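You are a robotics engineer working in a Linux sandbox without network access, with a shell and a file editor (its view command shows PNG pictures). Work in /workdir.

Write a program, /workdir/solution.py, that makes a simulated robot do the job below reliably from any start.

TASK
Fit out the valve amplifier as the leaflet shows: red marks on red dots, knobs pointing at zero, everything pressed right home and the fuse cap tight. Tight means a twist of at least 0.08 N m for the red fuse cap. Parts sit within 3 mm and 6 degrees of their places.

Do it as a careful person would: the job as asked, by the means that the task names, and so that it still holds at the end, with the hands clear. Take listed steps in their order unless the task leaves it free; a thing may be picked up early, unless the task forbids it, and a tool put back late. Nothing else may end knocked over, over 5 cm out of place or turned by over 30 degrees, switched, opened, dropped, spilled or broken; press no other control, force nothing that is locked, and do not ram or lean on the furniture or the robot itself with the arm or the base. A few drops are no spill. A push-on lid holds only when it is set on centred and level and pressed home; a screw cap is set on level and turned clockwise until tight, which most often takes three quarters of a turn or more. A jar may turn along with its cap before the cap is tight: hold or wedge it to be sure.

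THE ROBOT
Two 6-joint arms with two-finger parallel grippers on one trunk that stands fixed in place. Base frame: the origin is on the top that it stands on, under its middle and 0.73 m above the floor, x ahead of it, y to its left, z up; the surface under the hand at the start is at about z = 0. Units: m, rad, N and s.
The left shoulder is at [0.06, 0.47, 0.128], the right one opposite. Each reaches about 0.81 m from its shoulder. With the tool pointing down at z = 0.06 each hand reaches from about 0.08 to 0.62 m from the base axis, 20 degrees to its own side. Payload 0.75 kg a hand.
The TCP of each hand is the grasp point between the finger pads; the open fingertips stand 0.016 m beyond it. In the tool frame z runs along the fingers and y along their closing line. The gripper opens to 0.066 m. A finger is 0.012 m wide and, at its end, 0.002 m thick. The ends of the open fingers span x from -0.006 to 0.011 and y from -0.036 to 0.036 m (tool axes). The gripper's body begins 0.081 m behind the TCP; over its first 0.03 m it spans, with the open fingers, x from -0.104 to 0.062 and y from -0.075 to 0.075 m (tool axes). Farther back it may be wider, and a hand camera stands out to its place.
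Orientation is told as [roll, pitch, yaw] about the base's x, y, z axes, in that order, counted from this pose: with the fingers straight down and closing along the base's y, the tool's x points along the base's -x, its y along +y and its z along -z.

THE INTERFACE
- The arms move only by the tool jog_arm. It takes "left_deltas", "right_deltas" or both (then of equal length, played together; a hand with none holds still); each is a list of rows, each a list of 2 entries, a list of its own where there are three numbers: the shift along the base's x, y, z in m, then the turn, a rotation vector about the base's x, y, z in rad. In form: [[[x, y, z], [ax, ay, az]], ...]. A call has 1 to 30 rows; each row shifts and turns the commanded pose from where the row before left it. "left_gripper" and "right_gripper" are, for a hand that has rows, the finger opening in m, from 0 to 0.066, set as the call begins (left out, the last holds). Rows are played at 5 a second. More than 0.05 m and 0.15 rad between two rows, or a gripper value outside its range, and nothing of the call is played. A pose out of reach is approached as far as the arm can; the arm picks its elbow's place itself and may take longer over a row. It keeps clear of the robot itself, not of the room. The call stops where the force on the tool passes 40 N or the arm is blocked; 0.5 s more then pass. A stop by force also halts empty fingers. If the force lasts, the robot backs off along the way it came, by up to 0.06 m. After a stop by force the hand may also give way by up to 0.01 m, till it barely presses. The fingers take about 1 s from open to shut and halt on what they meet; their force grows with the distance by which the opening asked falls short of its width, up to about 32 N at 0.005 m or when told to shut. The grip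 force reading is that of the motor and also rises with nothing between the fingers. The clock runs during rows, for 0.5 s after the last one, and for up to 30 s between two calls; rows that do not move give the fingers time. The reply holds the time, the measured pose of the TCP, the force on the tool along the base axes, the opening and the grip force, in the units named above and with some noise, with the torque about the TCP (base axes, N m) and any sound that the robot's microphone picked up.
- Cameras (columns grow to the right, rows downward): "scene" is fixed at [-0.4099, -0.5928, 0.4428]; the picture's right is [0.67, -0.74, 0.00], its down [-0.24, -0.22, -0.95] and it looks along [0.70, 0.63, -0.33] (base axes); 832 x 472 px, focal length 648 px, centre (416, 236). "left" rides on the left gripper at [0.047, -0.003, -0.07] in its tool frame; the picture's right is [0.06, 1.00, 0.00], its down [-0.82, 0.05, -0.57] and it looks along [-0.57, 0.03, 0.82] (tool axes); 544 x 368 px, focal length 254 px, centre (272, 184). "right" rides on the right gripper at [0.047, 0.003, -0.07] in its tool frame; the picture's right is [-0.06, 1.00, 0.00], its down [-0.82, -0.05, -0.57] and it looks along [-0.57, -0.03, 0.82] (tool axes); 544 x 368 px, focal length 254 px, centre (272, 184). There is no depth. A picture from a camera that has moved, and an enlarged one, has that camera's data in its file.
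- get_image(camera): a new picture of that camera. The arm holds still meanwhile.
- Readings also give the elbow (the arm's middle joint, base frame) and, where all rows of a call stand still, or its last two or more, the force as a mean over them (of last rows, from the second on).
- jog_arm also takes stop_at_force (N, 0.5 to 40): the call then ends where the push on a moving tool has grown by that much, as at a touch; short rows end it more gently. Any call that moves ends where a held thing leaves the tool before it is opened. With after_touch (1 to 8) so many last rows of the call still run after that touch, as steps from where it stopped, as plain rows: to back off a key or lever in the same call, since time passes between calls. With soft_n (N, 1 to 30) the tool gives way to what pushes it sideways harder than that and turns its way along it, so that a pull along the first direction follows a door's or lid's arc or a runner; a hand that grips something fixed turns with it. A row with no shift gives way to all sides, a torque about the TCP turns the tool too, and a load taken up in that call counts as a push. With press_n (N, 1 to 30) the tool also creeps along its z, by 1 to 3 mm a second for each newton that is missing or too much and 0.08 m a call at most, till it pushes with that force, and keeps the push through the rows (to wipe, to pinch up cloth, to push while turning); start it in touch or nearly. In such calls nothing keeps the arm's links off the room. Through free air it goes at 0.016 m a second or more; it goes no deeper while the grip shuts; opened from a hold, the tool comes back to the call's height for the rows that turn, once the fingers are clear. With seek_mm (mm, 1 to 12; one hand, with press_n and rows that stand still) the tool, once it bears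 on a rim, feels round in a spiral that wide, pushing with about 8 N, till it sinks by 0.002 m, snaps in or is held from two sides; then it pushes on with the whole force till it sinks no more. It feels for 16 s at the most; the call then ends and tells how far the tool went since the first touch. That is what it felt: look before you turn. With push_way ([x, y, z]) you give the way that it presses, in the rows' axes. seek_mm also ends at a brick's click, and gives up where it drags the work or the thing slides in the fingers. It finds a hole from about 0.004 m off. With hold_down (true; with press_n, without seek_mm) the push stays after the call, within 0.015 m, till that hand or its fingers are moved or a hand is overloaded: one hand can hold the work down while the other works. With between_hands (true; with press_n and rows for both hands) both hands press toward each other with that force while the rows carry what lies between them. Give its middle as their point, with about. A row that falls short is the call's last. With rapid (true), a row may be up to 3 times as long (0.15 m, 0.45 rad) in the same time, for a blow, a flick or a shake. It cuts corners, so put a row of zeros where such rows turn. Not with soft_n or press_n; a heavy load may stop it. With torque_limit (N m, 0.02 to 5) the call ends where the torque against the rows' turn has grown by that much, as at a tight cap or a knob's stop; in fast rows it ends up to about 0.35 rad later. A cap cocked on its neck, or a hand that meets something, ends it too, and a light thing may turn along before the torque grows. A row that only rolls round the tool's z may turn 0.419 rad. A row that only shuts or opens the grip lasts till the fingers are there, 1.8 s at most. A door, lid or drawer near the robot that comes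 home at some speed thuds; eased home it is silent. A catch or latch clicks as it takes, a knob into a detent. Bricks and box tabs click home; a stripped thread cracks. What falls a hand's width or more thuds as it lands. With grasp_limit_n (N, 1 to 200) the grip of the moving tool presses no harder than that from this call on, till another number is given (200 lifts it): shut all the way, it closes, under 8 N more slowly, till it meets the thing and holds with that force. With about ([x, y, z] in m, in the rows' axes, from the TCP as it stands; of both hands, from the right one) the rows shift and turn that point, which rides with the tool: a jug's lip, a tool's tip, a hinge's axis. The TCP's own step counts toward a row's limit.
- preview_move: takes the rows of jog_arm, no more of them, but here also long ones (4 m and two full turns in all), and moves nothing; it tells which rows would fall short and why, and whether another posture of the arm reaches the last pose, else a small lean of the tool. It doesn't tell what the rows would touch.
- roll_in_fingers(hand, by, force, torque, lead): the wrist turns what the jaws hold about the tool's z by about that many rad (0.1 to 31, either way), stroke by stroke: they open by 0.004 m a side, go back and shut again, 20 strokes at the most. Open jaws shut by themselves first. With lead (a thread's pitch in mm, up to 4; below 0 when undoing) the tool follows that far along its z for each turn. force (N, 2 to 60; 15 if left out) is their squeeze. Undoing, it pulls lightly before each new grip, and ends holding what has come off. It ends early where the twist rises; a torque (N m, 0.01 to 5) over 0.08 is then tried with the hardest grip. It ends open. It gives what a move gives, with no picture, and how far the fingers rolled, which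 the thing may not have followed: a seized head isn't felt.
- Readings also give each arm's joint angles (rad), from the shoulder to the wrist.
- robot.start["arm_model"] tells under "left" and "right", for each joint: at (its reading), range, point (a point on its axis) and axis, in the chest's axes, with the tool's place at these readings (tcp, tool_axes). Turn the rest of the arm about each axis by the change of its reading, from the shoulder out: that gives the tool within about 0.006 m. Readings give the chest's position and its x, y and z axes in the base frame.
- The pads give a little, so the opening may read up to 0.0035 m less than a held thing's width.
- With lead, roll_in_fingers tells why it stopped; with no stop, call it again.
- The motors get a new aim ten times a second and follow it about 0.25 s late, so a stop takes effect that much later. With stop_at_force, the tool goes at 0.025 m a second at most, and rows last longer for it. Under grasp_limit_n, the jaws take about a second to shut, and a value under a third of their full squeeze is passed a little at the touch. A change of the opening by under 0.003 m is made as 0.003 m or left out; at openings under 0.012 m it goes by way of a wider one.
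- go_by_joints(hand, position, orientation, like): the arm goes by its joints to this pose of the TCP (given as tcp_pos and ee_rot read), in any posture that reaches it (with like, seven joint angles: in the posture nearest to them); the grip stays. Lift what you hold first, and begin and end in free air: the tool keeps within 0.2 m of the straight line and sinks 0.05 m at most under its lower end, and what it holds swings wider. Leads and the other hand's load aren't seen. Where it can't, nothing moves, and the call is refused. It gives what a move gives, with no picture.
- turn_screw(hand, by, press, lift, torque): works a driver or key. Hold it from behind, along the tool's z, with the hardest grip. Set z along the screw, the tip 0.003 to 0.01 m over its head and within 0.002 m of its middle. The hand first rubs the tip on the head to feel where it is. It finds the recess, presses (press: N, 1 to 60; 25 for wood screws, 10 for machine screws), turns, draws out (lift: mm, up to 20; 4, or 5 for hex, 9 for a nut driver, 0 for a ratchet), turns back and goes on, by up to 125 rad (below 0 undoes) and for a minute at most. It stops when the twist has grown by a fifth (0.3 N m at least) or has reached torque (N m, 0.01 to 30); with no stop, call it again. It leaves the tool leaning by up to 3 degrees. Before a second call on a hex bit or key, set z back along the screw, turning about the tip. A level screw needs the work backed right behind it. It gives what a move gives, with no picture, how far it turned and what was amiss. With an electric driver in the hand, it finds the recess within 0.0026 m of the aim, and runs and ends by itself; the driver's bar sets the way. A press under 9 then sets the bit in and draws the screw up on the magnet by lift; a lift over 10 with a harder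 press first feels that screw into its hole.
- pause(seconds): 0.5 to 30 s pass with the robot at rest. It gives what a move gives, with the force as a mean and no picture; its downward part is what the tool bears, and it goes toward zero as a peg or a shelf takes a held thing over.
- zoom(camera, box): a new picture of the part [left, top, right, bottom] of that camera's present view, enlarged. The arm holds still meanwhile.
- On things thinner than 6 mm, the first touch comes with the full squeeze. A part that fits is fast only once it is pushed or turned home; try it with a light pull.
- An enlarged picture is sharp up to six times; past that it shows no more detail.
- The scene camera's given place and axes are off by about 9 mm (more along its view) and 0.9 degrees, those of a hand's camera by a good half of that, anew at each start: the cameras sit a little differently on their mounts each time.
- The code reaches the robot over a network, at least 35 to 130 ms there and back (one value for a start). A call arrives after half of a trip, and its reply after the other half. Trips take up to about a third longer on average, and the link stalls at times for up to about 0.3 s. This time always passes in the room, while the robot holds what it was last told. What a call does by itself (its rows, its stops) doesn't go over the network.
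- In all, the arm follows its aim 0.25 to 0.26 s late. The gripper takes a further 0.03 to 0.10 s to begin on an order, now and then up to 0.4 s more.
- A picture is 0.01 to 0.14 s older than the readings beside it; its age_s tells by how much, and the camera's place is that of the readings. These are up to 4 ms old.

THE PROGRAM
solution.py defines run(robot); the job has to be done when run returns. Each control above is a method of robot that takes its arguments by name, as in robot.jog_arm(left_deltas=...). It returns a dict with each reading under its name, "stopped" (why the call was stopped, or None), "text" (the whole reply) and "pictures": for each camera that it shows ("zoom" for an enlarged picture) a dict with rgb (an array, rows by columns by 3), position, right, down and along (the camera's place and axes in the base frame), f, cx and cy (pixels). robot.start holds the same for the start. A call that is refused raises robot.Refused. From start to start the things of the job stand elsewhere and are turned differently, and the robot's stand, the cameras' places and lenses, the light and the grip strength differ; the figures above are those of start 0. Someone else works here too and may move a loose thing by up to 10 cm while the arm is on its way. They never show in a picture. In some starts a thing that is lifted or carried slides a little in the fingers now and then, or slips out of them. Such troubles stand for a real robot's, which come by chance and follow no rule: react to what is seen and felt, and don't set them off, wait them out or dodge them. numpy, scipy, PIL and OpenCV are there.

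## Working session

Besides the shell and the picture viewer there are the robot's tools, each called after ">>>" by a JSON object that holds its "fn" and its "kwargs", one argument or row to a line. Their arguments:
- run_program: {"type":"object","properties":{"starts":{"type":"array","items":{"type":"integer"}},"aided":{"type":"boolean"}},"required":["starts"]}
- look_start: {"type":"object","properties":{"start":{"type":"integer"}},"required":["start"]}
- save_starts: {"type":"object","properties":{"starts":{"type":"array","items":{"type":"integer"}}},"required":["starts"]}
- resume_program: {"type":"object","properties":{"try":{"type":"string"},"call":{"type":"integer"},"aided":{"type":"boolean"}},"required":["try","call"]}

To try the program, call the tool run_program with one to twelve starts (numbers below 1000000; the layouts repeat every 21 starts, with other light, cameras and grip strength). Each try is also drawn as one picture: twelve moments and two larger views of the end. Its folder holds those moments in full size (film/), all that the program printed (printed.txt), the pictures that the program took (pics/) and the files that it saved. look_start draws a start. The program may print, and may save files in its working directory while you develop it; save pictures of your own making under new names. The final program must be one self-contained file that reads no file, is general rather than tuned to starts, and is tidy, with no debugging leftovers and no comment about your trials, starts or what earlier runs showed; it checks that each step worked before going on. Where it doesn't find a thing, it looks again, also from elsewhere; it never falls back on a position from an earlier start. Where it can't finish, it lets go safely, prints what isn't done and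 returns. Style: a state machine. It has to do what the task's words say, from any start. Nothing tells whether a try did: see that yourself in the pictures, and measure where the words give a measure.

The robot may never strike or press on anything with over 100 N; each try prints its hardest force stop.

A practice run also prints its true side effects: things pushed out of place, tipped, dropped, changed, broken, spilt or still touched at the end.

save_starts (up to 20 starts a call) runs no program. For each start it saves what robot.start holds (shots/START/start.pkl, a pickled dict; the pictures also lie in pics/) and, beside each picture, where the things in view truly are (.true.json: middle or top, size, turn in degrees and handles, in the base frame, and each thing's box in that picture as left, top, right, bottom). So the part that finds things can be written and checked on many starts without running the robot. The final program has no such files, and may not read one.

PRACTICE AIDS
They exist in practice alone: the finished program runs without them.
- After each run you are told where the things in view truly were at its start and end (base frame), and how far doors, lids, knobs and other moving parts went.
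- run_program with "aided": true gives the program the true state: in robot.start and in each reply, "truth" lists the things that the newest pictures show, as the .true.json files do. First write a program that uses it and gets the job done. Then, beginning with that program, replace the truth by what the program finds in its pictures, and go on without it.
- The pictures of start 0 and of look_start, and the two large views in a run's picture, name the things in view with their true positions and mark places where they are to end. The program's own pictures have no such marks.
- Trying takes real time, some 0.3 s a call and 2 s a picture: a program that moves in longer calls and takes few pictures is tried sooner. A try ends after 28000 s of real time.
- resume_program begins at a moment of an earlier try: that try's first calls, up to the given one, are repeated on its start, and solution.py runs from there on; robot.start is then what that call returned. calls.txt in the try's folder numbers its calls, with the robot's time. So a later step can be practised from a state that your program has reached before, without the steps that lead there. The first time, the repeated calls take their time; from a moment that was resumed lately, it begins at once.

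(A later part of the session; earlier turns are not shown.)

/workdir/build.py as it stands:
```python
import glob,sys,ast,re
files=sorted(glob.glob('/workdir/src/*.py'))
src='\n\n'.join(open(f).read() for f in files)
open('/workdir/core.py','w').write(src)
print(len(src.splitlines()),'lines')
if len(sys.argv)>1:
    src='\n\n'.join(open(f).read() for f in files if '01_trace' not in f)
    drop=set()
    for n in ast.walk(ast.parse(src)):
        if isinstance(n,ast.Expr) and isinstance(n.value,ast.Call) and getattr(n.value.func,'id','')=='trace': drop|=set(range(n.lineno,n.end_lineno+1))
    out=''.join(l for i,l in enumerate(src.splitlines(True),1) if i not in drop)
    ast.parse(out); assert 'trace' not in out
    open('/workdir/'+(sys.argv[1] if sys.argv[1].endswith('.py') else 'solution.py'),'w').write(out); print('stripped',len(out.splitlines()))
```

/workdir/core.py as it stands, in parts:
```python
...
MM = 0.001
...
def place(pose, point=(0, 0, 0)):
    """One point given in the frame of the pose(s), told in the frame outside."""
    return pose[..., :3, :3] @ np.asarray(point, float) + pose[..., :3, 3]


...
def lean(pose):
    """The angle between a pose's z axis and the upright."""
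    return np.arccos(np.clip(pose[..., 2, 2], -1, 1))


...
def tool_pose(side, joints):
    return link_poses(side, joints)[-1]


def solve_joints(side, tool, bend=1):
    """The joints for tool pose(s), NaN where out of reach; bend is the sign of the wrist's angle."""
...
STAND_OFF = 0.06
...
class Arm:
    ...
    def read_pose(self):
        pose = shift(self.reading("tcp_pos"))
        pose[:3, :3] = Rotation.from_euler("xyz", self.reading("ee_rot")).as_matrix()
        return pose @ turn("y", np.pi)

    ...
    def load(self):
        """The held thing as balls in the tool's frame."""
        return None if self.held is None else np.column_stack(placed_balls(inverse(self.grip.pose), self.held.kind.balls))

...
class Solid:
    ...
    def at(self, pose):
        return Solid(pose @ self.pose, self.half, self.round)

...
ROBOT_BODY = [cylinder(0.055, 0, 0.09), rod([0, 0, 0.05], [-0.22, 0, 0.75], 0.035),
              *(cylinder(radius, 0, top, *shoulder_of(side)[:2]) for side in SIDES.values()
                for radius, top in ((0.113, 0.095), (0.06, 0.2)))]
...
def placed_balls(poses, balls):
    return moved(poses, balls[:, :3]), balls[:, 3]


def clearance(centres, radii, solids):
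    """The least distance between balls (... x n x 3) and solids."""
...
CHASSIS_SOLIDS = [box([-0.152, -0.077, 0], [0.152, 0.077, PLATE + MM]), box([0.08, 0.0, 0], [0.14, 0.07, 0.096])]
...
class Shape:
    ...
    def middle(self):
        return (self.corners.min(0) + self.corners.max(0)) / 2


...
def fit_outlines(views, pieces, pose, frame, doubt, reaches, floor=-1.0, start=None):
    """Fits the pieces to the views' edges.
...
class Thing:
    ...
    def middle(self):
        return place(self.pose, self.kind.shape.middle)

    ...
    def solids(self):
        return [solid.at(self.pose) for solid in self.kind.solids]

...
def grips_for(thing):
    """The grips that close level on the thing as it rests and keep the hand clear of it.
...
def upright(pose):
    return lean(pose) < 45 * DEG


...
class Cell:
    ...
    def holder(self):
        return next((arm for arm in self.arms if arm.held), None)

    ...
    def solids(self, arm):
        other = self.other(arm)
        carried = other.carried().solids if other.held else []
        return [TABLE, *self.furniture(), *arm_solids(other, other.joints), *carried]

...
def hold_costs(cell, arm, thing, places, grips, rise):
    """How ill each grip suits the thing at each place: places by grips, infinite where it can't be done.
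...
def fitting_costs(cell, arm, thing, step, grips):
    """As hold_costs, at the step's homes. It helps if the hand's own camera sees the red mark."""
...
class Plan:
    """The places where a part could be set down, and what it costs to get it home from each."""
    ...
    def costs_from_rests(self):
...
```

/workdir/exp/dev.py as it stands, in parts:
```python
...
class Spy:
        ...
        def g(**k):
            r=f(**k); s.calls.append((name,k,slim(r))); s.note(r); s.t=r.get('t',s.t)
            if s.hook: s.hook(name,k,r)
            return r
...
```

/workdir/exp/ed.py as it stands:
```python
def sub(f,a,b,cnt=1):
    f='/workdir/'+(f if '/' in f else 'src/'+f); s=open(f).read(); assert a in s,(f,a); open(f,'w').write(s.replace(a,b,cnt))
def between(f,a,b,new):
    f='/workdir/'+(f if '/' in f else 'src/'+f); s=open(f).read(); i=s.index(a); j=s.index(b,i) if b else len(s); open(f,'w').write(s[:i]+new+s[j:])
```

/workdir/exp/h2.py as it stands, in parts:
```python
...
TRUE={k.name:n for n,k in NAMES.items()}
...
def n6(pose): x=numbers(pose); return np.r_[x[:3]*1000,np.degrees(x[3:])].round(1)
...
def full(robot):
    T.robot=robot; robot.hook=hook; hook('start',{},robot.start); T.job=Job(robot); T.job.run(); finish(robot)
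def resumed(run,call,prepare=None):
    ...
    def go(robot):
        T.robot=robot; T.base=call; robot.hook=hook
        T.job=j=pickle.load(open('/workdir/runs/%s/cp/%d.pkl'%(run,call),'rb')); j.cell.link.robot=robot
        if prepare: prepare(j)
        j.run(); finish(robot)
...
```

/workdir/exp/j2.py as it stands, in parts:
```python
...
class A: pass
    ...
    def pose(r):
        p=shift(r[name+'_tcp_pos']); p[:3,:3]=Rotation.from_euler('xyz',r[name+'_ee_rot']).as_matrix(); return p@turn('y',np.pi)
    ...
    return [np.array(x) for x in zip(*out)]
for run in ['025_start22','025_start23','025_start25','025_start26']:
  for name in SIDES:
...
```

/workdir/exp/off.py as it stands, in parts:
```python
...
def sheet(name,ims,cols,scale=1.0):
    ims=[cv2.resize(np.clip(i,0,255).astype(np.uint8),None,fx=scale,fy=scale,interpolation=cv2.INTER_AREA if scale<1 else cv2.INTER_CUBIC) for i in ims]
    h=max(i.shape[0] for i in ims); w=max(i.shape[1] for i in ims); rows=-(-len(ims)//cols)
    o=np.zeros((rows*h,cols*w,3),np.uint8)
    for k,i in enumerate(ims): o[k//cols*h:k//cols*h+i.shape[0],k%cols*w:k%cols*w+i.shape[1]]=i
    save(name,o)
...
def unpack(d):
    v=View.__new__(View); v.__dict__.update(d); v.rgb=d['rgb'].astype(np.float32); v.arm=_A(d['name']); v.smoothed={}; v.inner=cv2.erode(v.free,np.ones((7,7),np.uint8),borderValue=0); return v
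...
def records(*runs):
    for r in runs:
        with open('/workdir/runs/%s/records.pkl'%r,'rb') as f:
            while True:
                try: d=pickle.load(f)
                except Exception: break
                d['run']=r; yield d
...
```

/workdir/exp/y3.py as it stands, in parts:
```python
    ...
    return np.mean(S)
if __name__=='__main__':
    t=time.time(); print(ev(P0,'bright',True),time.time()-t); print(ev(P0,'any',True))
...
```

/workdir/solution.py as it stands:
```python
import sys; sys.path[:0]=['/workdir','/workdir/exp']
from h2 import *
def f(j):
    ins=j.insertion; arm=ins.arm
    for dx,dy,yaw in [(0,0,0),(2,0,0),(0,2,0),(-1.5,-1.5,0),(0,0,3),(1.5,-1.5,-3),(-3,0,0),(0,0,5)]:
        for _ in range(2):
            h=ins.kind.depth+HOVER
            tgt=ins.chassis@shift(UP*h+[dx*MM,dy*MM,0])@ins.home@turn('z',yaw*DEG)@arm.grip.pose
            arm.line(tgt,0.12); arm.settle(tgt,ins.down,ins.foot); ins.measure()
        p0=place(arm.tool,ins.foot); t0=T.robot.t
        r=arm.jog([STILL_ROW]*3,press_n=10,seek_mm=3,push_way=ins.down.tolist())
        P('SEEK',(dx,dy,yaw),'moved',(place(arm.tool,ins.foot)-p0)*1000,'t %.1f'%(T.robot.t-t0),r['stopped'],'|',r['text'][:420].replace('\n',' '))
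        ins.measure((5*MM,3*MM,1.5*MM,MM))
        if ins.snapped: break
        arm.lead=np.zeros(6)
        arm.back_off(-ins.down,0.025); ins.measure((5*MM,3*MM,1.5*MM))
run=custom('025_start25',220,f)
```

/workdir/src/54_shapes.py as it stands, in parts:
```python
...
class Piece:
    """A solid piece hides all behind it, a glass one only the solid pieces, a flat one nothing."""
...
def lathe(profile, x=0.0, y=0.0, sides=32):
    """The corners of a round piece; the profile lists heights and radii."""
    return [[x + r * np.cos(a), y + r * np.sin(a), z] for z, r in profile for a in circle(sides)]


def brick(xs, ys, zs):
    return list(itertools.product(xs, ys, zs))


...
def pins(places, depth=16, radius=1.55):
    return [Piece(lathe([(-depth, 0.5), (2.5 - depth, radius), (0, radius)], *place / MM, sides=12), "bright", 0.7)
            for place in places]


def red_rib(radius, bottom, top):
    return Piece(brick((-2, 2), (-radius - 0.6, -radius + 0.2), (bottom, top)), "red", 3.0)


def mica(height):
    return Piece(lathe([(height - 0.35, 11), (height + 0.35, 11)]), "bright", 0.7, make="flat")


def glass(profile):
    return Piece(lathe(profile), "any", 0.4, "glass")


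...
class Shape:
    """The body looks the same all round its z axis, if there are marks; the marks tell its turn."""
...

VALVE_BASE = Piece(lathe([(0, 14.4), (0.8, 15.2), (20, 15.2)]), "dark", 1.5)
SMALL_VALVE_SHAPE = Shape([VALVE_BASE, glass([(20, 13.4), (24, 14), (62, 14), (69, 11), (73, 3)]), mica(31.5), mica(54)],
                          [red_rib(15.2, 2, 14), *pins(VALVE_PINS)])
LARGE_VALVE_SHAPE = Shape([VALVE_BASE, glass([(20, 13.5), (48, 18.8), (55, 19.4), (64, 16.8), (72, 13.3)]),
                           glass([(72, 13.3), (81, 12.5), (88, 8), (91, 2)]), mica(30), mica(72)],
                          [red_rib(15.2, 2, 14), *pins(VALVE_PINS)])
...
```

View /workdir/v/a.png

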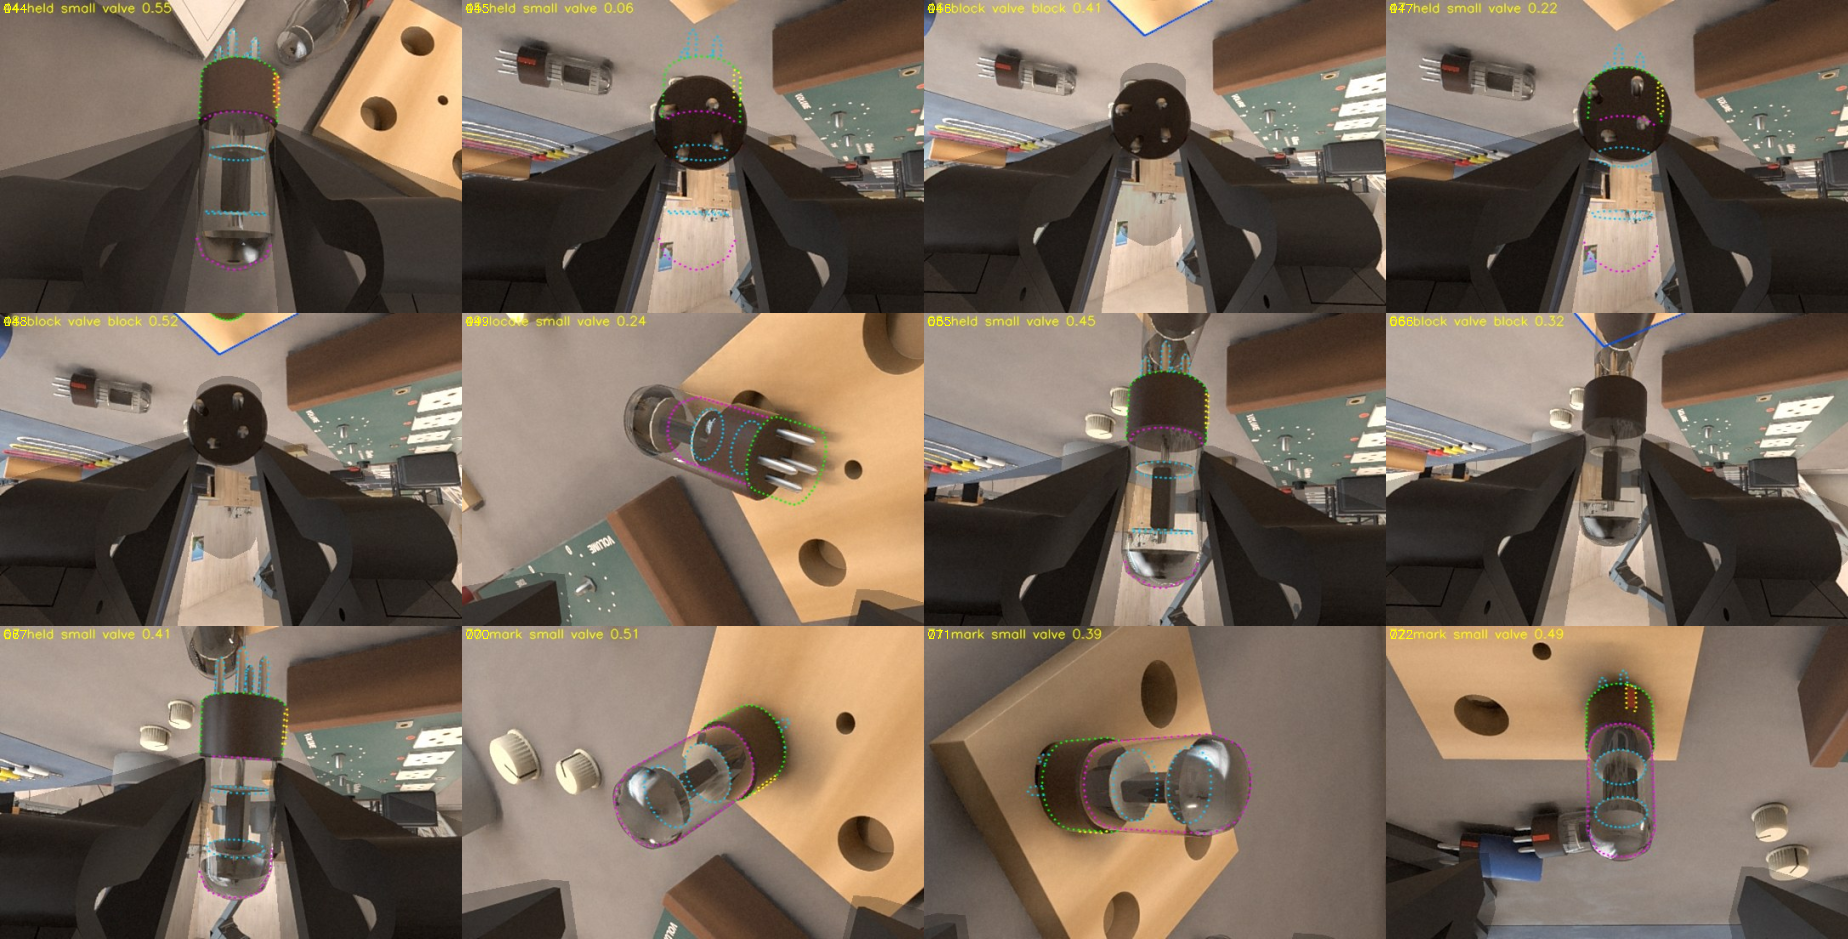

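```bash
cd /workdir && cat > exp/k1.py <<'E'
import sys; sys.path[:0]=['/workdir','/workdir/exp']
import h2
from h2 import *
run,a,b=sys.argv[1],int(sys.argv[2]),int(sys.argv[3])
j=pickle.load(open('runs/%s/cp/%d.pkl'%(run,a),'rb')); cell=j.cell; arm=cell.holder; name=arm.name
calls=pickle.load(open('runs/%s/calls.pkl'%run,'rb'))
cmd=arm.read_pose()
for i,(n,k,r) in enumerate(calls,1):
    if a<i<=b:
        print(i,n,len(k.get(name+'_deltas',[])),r.get(name+'_wrist_force'),r.get(name+'_opening'),r.get('heard'),[(t['centre'],t['yaw'],t['tilt']) for t in r.get('truth') or [] if t['name']==TRUE[arm.held.kind.name]])
        if n=='jog_arm' and name+'_deltas' in k:
            o=[]
            for s,t in k[name+'_deltas']:
                cmd[:3,3]+=s; cmd[:3,:3]=Rotation.from_rotvec(t).as_matrix()@cmd[:3,:3]
                q=solve_joints(arm.side,cmd)+arm.offsets; tool=tool_pose(arm.side,q)
                o.append('%.0f'%(1000*clearance(*placed_balls(tool,arm.load),cell.solids(arm))))
            print('    ',' '.join(o),place(tool))
print(arm.grip.pose.round(3)); print([(t.kind.name,t.middle.round(3)) for t in cell.things])
E
python3 exp/k1.py 025_start23 226 231 | cut -c1-600; ls runs/025_start23/film
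```

```text
227 preview_move 30 None None None [([0.396, 0.387, 0.077], 37.0, 93), ([0.1, 0.224, 0.015], -143.0, 91)]
228 jog_arm 30 [-4.8, 2.3, -0.1] 0.0281 None [([0.311, 0.261, 0.085], -58.0, 122), ([0.1, 0.224, 0.015], -143.0, 91)]
     49 43 38 33 30 29 30 32 33 34 37 39 40 39 38 37 36 35 34 33 32 31 30 30 29 28 27 27 26 26 [0.32 0.26 0.1 ]
229 jog_arm 14 [-5.3, 2.2, -1.3] 0.0281 None [([0.269, 0.229, 0.094], -178.0, 115), ([0.1, 0.224, 0.015], -143.0, 91)]
     26 26 26 26 26 26 27 27 28 29 30 31 32 32 [0.27 0.23 0.11]
230 zoom 0 None None None [([0.27, 0.229, 0.094], -178.0, 115), ([0.1, 0.224, 0.015], -143.0, 91)]
231 get_image 0 None None None [([0.27, 0.229, 0.094], -178.0, 115), ([0.1, 0.224, 0.015], -143.0, 91)]
[[ 0.65 -0.4  -0.65 -0.  ]
 [-0.3  -0.92  0.27  0.  ]
 [-0.7   0.01 -0.71  0.04]
 [ 0.    0.    0.    1.  ]]
[('leaflet', array([0.57, 0.12, 0.14])), ('guard', array([ 0.37, -0.28,  0.07])), ('valve block', array([0.31, 0.27, 0.01])), ('fuse block', array([ 0.18, -0.12,  0.01])), ('capacitor', array([0.13, 0.34, 0.02])), ('fuse cap', array([ 0.25, -0.34,  0.01])), ('large knob', array([0.1 , 0.09, 0.01])), ('small knob', array([0.16, 0.13, 0.01])), ('small valve', array([0.4 , 0.38, 0.08])), ('small valve', array([0.1 , 0.22, 0.01])), ('large valve', array([0.4 , 0.25, 0.02])), ('fuse', array([ 0.18, -0.12,  0.02]))]
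00_0s.png
01_45s.png
02_90s.png
03_130s.png
04_204s.png
05_290s.png
06_408s.png
07_573s.png
08_796s.png
09_934s.png
10_1113s.png
11_1230s.png
```

```bash
cd /workdir && cat exp/t13.py; grep -h "survey " runs/025*/log.txt | cut -c1-220; python3 - <<'E'
import json,glob
for s in range(21):
    seen={}
    for f in glob.glob('/workdir/shots/%d/pics/*.true.json'%s):
        d=json.load(open(f)); d=d if isinstance(d,list) else d.get('things',d)
        for t in d: seen[t['name'],tuple(t['centre'])]=t
    print(s,'; '.join('%s %s'%(n,c) for (n,c) in seen if not any(k in n for k in('valve','knob','fuse','capac','chassis'))))
E
```

```text
from off import *
from harness import NAMES
import core
def tr(tag,**k): print('  ',[q.name for q in k['kinds']],np.sort(k['scores'],1)[:,::-1][:,:4].round(2).tolist())
core.trace=tr
def surveys():
    for r in ('016_start21','016_start24'):
        S=pickle.load(open('/workdir/runs/%s/state.pkl'%r,'rb')); yield r,[unpack(d) for d in S['views']],S['chassis'],S['truth']
ims=[]
for r,V,ch,truth in surveys():
    V=[v.without([s.corners for s in [*ROBOT_BODY,*(s.at(ch) for s in CHASSIS_SOLIDS)]]) for v in V]
    t0=time.time(); things,cl=take_stock(V,[]); print(time.time()-t0)
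    for th in things:
        T=[np.array(t['centre']) for t in truth if NAMES.get(t['name']) is th.kind] or [np.array([9,9,9])]
        print(th.kind.name,(min((th.middle-c for c in T),key=length)*1000).round(),end='; ')
    M=[seen_from_above(v,0.008) for v in V]; im=np.exp(sum(m[0] for m in M)/(sum(m[1] for m in M)[...,None]+1e-6))*100
    im=cv2.resize(np.clip(im,0,255).astype(np.uint8),None,fx=2.5,fy=2.5)
    for s,col in [(s,(255,0,0) if s.half[2]>0.1 else (255,255,0)) for s in cl]+[(s,(0,255,0)) for t in things for s in t.solids[:1]]:
        p=((s.corners[:,:2]-[MAP_XS[0],MAP_YS[0]])/MAP_CELL+0.5)*2.5; cv2.polylines(im,[cv2.convexHull(p.astype(np.int32))],True,col,1)
    ims.append(im)
sheet('a.png',ims,4)
[111|189] survey 1 12 leaflet 588; leaflet 10; guard 7; valve block 10; capacitor 7; fuse cap 4; small valve 10; large valve 10; fuse 381 clutter 14
[155|264] survey 13 24 guard 7; valve block 9; fuse block 5; capacitor 8; fuse cap 4; large knob 7; small valve 12; small valve 8; large valve 10; fuse 398 clutter 21
[199|327] survey 25 36 leaflet 78; leaflet 593; guard 7; valve block 10; fuse block 5; fuse cap 5; small valve 10; small valve 153; large valve 227; fuse 434 clutter 13
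[117|189] survey 1 14 leaflet 6; guard 4; valve block 5; fuse block 3; capacitor 3; fuse cap 5; large knob 6; small valve 3; small valve 5; large valve 35; fuse 2 clutter 7
[162|257] survey 15 26 leaflet 351; leaflet 4; guard 4; valve block 6; fuse block 3; capacitor 3; fuse cap 5; small valve 3; small valve 3; large valve 4; fuse 2 clutter 7
[212|327] survey 27 40 leaflet 3; guard 3; valve block 6; fuse block 4; capacitor 1; fuse cap 5; large knob 5; small knob 3; small valve 4; small valve 2; large valve 4; fuse 3 clutter 10
[316|476] survey 50 60 leaflet 732; leaflet 4; guard 4; valve block 6; fuse block 3; capacitor 2; fuse cap 5; large knob 6; small knob 4; small valve 4; small valve 111; large valve 4; fuse 2 clutter 5
[453|680] survey 79 90 leaflet 516; leaflet 7; guard 4; valve block 3; fuse block 5; capacitor 2; fuse cap 6; large knob 3; small valve 4; small valve 124; large valve 321; fuse 2 clutter 11
[655|960] survey 125 137 leaflet 4; guard 3; valve block 4; fuse block 3; capacitor 3; fuse cap 5; large knob 9; large valve 4; fuse 3 clutter 5
[697|1033] survey 138 148 guard 4; valve block 4; fuse block 3; capacitor 3; fuse cap 5; large knob 6; large valve 4; fuse 2 clutter 28
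[782|1175] survey 157 169 leaflet 4; guard 3; valve block 6; fuse block 3; capacitor 3; fuse cap 6; large knob 4; large valve 4; fuse 2 clutter 15
[114|187] survey 1 12 leaflet 7; guard 6; valve block 4; fuse block 5; capacitor 4; fuse cap 6; large knob 4; small knob 3; small valve 3; small valve 3; large valve 4; fuse 5 clutter 10
[654|863] survey 132 144 leaflet 7; guard 6; valve block 4; fuse block 5; capacitor 1; fuse cap 5; large knob 5; small knob 3; large valve 4; fuse 4 clutter 10
[114|180] survey 1 12 leaflet 8; leaflet 573; guard 5; valve block 7; fuse block 7; fuse cap 7; small valve 7; small valve 7; large valve 7; fuse 7 clutter 7
[159|245] survey 13 24 leaflet 610; leaflet 128; guard 6; valve block 6; fuse block 7; fuse cap 6; large knob 9; small valve 7; small valve 7; large valve 6; fuse 7 clutter 17
[209|315] survey 25 38 leaflet 573; leaflet 8; guard 5; valve block 7; fuse block 7; fuse cap 7; small valve 7; small valve 8; large valve 7; fuse 11 clutter 7
[850|1119] survey 194 206 leaflet 601; leaflet 73; guard 6; valve block 8; fuse block 7; capacitor 7; fuse cap 7; large knob 8; small knob 8; fuse 7 clutter 8
[913|1212] survey 213 223 capacitor 7; leaflet 9; guard 5; valve block 8; fuse block 7; fuse cap 7; large knob 7; fuse 10 clutter 7
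[972|1310] survey 226 239 capacitor 8; leaflet 73; guard 5; valve block 8; fuse block 6; fuse cap 6; large knob 7; fuse 6 clutter 8
[1020|1400] survey 242 251 capacitor 7; guard 6; fuse block 7; fuse cap 7; large knob 7; fuse 7 clutter 22
0 leaflet (0.584, 0.02, 0.133); green dotted key (0.365, -0.398, 0.009)
1 leaflet (0.634, 0.07, 0.133); green dotted key (0.415, -0.348, 0.009)
2 leaflet (0.569, 0.119, 0.133); green dotted key (0.365, -0.398, 0.009); purple dotted key (0.365, -0.452, 0.009); black key (0.22, -0.445, 0.015)
3 leaflet (0.582, 0.029, 0.133); green dotted key (0.365, -0.398, 0.009)
4 leaflet (0.584, 0.02, 0.133); green dotted key (0.365, -0.398, 0.009)
5 orange dotted key (0.415, -0.456, 0.009); blue dotted key (0.415, -0.51, 0.009); purple dotted key (0.415, -0.402, 0.009); black key (0.27, -0.45, 0.015); black key (0.27, -0.505, 0.015); green dotted key (0.415, -0.348, 0.009); black key (0.27, -0.395, 0.015)
6 leaflet (0.634, 0.02, 0.133); green dotted key (0.415, -0.398, 0.009)
7 leaflet (0.575, 0.02, 0.133); green dotted key (0.365, -0.398, 0.009)
8 leaflet (0.584, 0.02, 0.133); green dotted key (0.365, -0.398, 0.009)
9 leaflet (0.578, 0.041, 0.133); green dotted key (0.365, -0.398, 0.009); purple dotted key (0.365, -0.452, 0.009)
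10 leaflet (0.611, 0.089, 0.133); green dotted key (0.415, -0.348, 0.009); black key (0.27, -0.395, 0.015)
11 leaflet (0.584, 0.02, 0.133); green dotted key (0.365, -0.398, 0.009); purple dotted key (0.365, -0.452, 0.009); black key (0.22, -0.445, 0.015)
12 leaflet (0.624, 0.046, 0.133); green dotted key (0.415, -0.398, 0.009); purple dotted key (0.415, -0.452, 0.009)
13 leaflet (0.584, 0.02, 0.133); green dotted key (0.365, -0.398, 0.009)
14 leaflet (0.563, 0.061, 0.133); green dotted key (0.365, -0.398, 0.009); purple dotted key (0.365, -0.452, 0.009); black key (0.22, -0.445, 0.015)
15 leaflet (0.634, 0.02, 0.133)
16 leaflet (0.575, 0.089, 0.133); green dotted key (0.365, -0.398, 0.009); purple dotted key (0.365, -0.452, 0.009); black key (0.22, -0.445, 0.015)
17 leaflet (0.567, 0.034, 0.133); green dotted key (0.365, -0.398, 0.009); purple dotted key (0.365, -0.452, 0.009)
18 leaflet (0.574, 0.072, 0.133); green dotted key (0.365, -0.398, 0.009)
19 leaflet (0.584, 0.02, 0.133); green dotted key (0.365, -0.398, 0.009)
20 leaflet (0.578, -0.027, 0.133)
```

```bash
cd /workdir && cat > exp/s0.py <<'E'
import sys; sys.path[:0]=['/workdir','/workdir/exp']
from off import *
d=[d for d in records(sys.argv[1]) if d['tag']=='survey'][int(sys.argv[2])]
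sheet('a.png',[(255*(p['rgb']/255)**0.8*(0.7+0.3*p['free'][...,None])) for p in d['views']],4,0.85)
E
python3 exp/s0.py 025_start22 0
```

```text
(no output)
```

View /workdir/v/a.png

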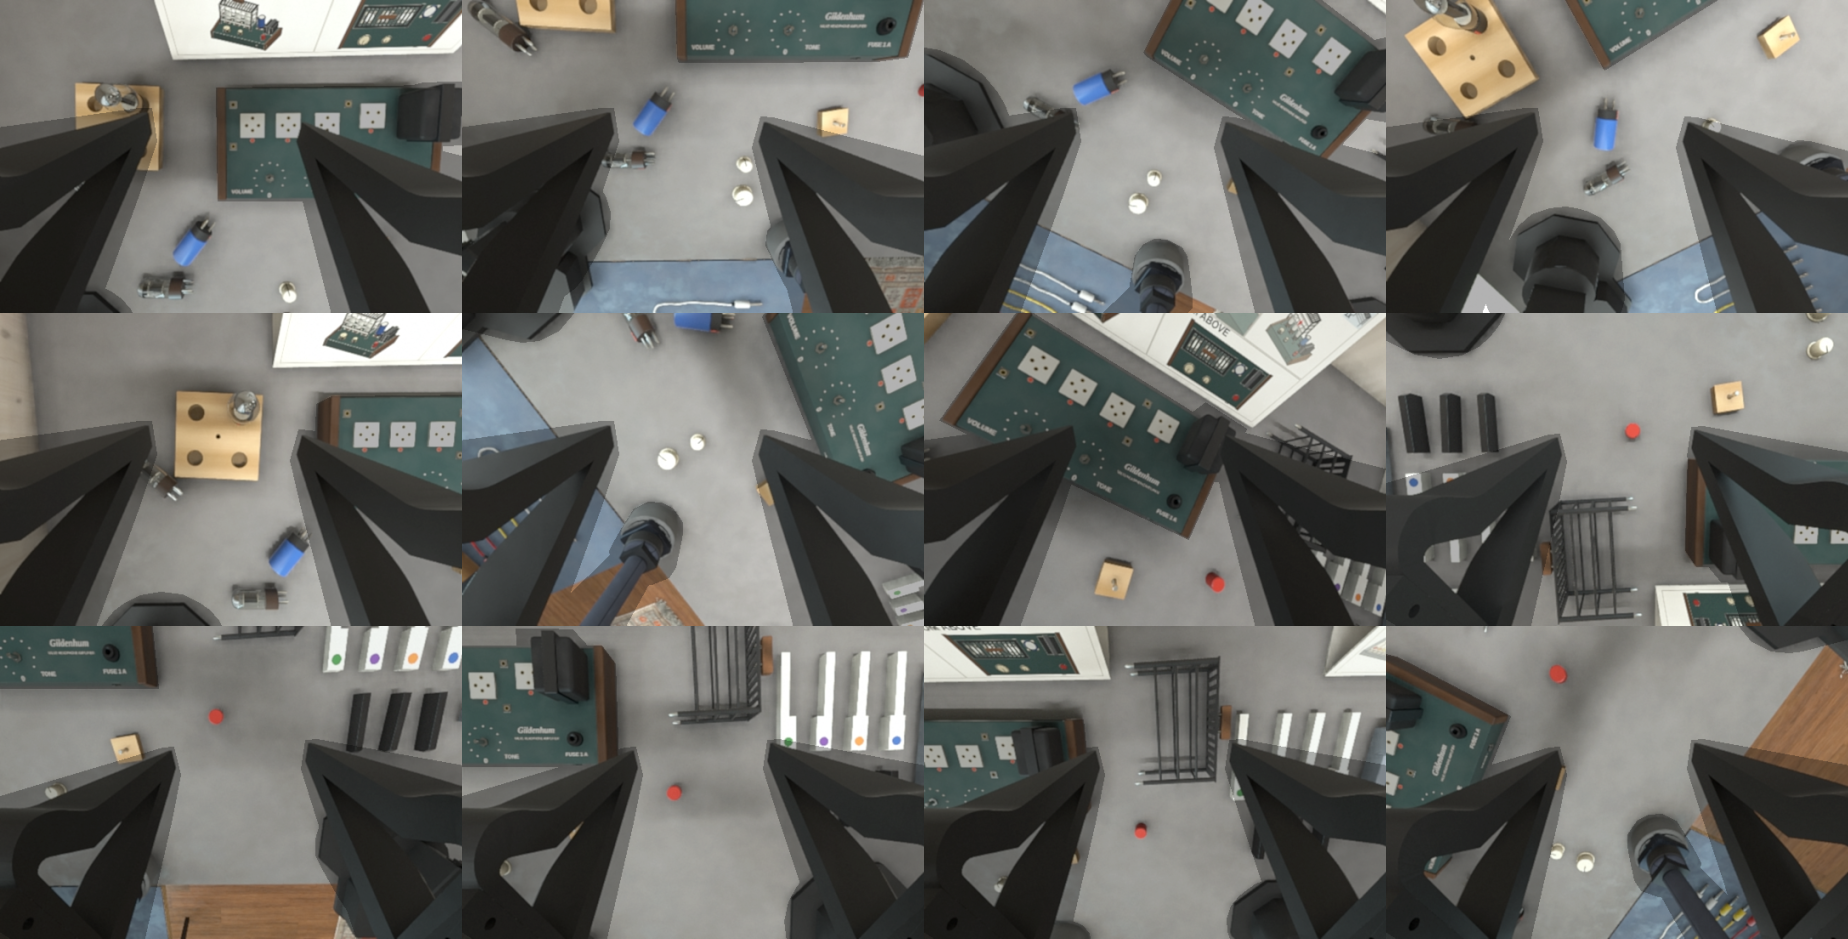

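```bash
cd /workdir && cat > exp/p1.py <<'E'
import sys; sys.path[:0]=['/workdir','/workdir/exp']
import h2
from h2 import *
from off import sheet
core.trace=lambda *a,**k:None
def topmap(cell,extra=()):
    im=np.full((700,1100,3),60,np.uint8)
    def px(p): return np.c_[550-p[:,1]*1000,680-p[:,0]*1000].astype(np.int32)
    for ss,col in [(cell.clutter,(255,80,80)),([s.at(cell.chassis) for s in CHASSIS_SOLIDS],(0,200,200)),(ROBOT_BODY[:1]+ROBOT_BODY[2:],(150,150,150)),([s for t in cell.things for s in t.solids],(0,255,0))]:
        for s in ss: cv2.polylines(im,[cv2.convexHull(px(s.corners))],True,(255,0,255) if ss is cell.clutter and s.half[2]>0.1 else col,1)
    for t in cell.things: cv2.putText(im,t.kind.name,tuple(px(t.middle[None])[0].tolist()),0,0.4,(255,255,0),1,cv2.LINE_AA)
    return im
def load(run,call):
    import os
    c=max(int(f[:-4]) for f in os.listdir('/workdir/runs/%s/cp'%run) if int(f[:-4])<=call); return pickle.load(open('/workdir/runs/%s/cp/%d.pkl'%(run,c),'rb'))
if __name__=='__main__':
    ims=[]
    for run,call in [('025_start25',577),('025_start23',702),('025_start22',308),('025_start26',1020)]:
        j=load(run,call); cell=j.cell; th=j.thing; print(run,j.state,th.kind.name,th.middle,np.degrees(lean(th.pose)),cell.holder and cell.holder.name); ims.append(topmap(cell))
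        pl=Plan(cell,th,j.steps[0]); print(' rests',len(pl.rests),'finite',np.isfinite(pl.costs_from_rests()).sum() if len(pl.rests) else 0)
        for arm in cell.arms:
            if cell.holder and arm is not cell.holder: continue
            grips=[arm.grip] if cell.holder else grips_for(th)
            if not cell.holder:
                first=hold_costs(cell,arm,th,th.pose[None],grips,STAND_OFF)[0]; ok=np.isfinite(first)
                print(' ',arm.name,len(grips),'takeable',ok.sum(),[(round(np.degrees(np.arccos(-g.pose[2,2]))),round(g.pose[2,0],1)) for g,o in zip(grips,ok) if o][:30])
                grips=[g for g,o in zip(grips,ok) if o]
            else: print(' grip',n6(arm.grip.pose),np.degrees(np.arccos(-arm.grip.pose[2,2])))
            if grips:
                print('  home',np.isfinite(fitting_costs(cell,arm,th,j.steps[0],grips)).sum(),'rests',np.isfinite(hold_costs(cell,arm,th,pl.rests,grips,STAND_OFF)).sum())
    sheet('a.png',ims,2,0.8)
E
python3 exp/p1.py | cut -c1-400
```

```text
025_start25 State.FIND_CHASSIS large valve [0.41 0.25 0.02] 85.97159224846096 None
 rests 96 finite 96
  left 84 takeable 0 []
  right 84 takeable 0 []
025_start23 State.FIND_CHASSIS large valve [0.4  0.25 0.02] 85.10619863250056 None
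 rests 96 finite 96
  left 84 takeable 0 []
  right 84 takeable 0 []
025_start22 State.FIND_CHASSIS small valve [0.37 0.47 0.07] 92.11299446848116 left
 rests 96 finite 96
 grip [   5.7    2.    37.2   20.3 -111.4   13.6] 67.18111147007744
  home 0 rests 0
025_start26 State.FIND_CHASSIS capacitor [0.26 0.45 0.3 ] 47.279027751374294 left
 rests 0 finite 0
 grip [  5.3  -0.1  34.1 154.2   1.9 -91.1] 61.13661212439643
  home 0 rests 0
```

View /workdir/v/a.png

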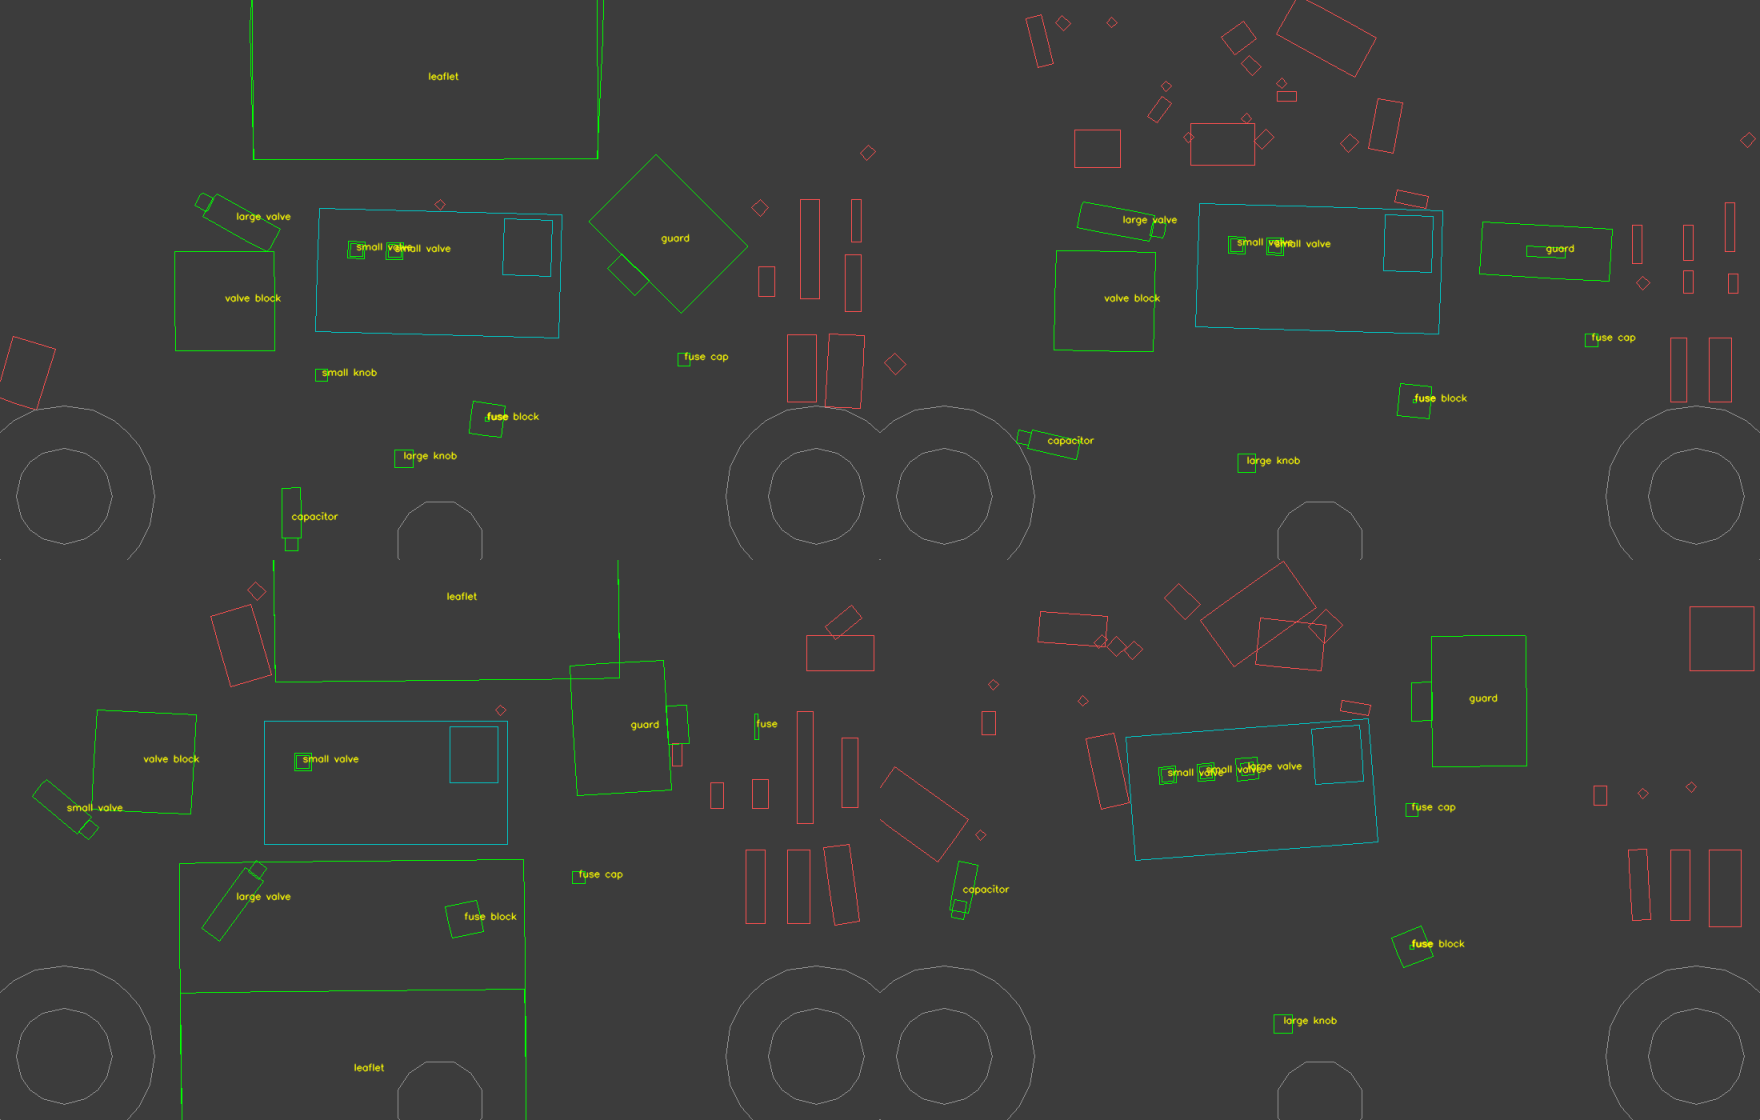

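```bash
cd /workdir && cp -r src bak/src_0130 && python3 - <<'E'
import sys; sys.path.insert(0,'exp')
from ed import *
sub('54_shapes.py','''    return [Piece(lathe([(-depth, 0.5), (2.5 - depth, radius), (0, radius)], *place / MM, sides=12), "bright", 0.7)
            for place in places]''','''    return [Piece(lathe([(-depth, 0.6), (1.1 - depth, radius), (0, radius)], *place / MM, sides=12), "any", 0.7)
            for place in places]''')
sub('54_shapes.py','brick((-2, 2), (-radius - 0.6','brick((-1.7, 1.7), (-radius - 0.6')
sub('54_shapes.py','lathe([(0, 14.4), (0.8, 15.2), (20, 15.2)])','lathe([(0, 14.8), (0.5, 15.3), (20, 15.3)])')
sub('54_shapes.py','glass([(20, 13.4), (24, 14), (62, 14), (69, 11), (73, 3)]), mica(31.5), mica(54)]','glass([(20, 14), (24, 14.5), (62, 14.5), (69, 11), (73, 3)]), mica(30.8), mica(54)]')
sub('54_shapes.py','red_rib(15.2, 2, 14)','red_rib(15.3, 1.7, 13.3)',2)
E
python3 build.py
cat > exp/m1.py <<'E'
"""refine a lathe profile of a kind on recorded views"""
import sys; sys.path[:0]=['/workdir','/workdir/exp']
from off import *
import copy
R=[d for d in records(*[r.split('/')[-1] for r in sorted(glob.glob('/workdir/runs/02[5-9]*'))]) if d['tag'] in('measure','held','last look','locate','mark','inspect') and d['kind']=='large valve' and d['score']>0.4]
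print(len(R),[d['tag'][0] for d in R])
for d in R: d['v']=[unpack(p) for p in d['views']]
def make(p):
    return Shape([VALVE_BASE,glass([(20,p['g0']),(p['z1'],p['g1']),(p['z2'],p['g2']),(p['z3'],p['g3']),(p['z4'],p['g4'])]),glass([(p['z4'],p['g4']),(p['z5'],p['g5']),(88,p['g6']),(p['z7'],2)]),
       Piece(lathe([(p['m1']-.35,p['mr']),(p['m1']+.35,p['mr'])]),'bright',0.7,'flat'),Piece(lathe([(p['m2']-.35,p['mr2']),(p['m2']+.35,p['mr2'])]),'bright',0.7,'flat')],LARGE_VALVE_SHAPE.marks)
p=dict(g0=13.5,z1=48,g1=18.8,z2=55,g2=19.4,z3=64,g3=16.8,z4=72,g4=13.3,z5=81,g5=12.5,g6=8,z7=91,m1=30,m2=72,mr=11,mr2=11)
def ev(p):
    sh=make(p); return np.mean([fit_outlines(d['v'],sh.pieces,d['pose'],d['pose'],[2*MM]*3+[.02,.02,.05],(1.5*MM,MM),floor=0.0205 if upright(d['pose']) else -1).score for d in R])
best=ev(p); print(best)
for rnd in range(2):
    for k in p:
        s=1.0 if k[0] in 'zm' and k[1]!='r' else 0.4
        for sg in (1,-1):
            n=0
            while True:
                q=dict(p); q[k]+=sg*s/(1+rnd); v=ev(q)
                if v<=best+2e-4: break
                p,best=q,v; n+=1
            if n: break
    print(round(best,3),{k:round(v,2) for k,v in p.items()},flush=True)
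E
OMP_NUM_THREADS=1 timeout 500 python3 exp/m1.py | cut -c1-400; grep -h "closed" runs/02[2-6]*/log.txt | awk '{print $3}' | sort -n | tr '\n' ' '
```

```text
2553 lines
58 ['l', 'm', 'l', 'm', 'l', 'm', 'l', 'm', 'l', 'm', 'l', 'm', 'l', 'm', 'l', 'm', 'l', 'm', 'l', 'm', 'l', 'm', 'l', 'm', 'l', 'm', 'l', 'm', 'l', 'm', 'l', 'm', 'l', 'm', 'l', 'm', 'l', 'm', 'm', 'm', 'm', 'l', 'm', 'm', 'l', 'h', 'h', 'm', 'm', 'm', 'm', 'm', 'm', 'm', 'm', 'm', 'm', 'i']
0.5083687558922665
0.552 {'g0': 14.3, 'z1': 47.0, 'g1': 18.8, 'z2': 55, 'g2': 19.4, 'z3': 64, 'g3': 16.8, 'z4': 72, 'g4': 12.9, 'z5': 81, 'g5': 12.5, 'g6': 8, 'z7': 89.0, 'm1': 31.0, 'm2': 72, 'mr': 11, 'mr2': 11}
0.552 {'g0': 14.3, 'z1': 47.0, 'g1': 18.8, 'z2': 54.5, 'g2': 19.4, 'z3': 64, 'g3': 16.8, 'z4': 72, 'g4': 12.9, 'z5': 80.5, 'g5': 12.5, 'g6': 8, 'z7': 89.0, 'm1': 31.0, 'm2': 72, 'mr': 11, 'mr2': 11}
[ [-0.06 [-0.09 4.8 4.8 11.5 20.4 21.1 21.8 26.4 26.8 26.9 27.2 27.2 27.3 27.3 28.1 29.0 29.2 29.2 29.3 30.4 30.7 31.1 31.8 32.2 32.8 35.2 35.2 47.4 
```

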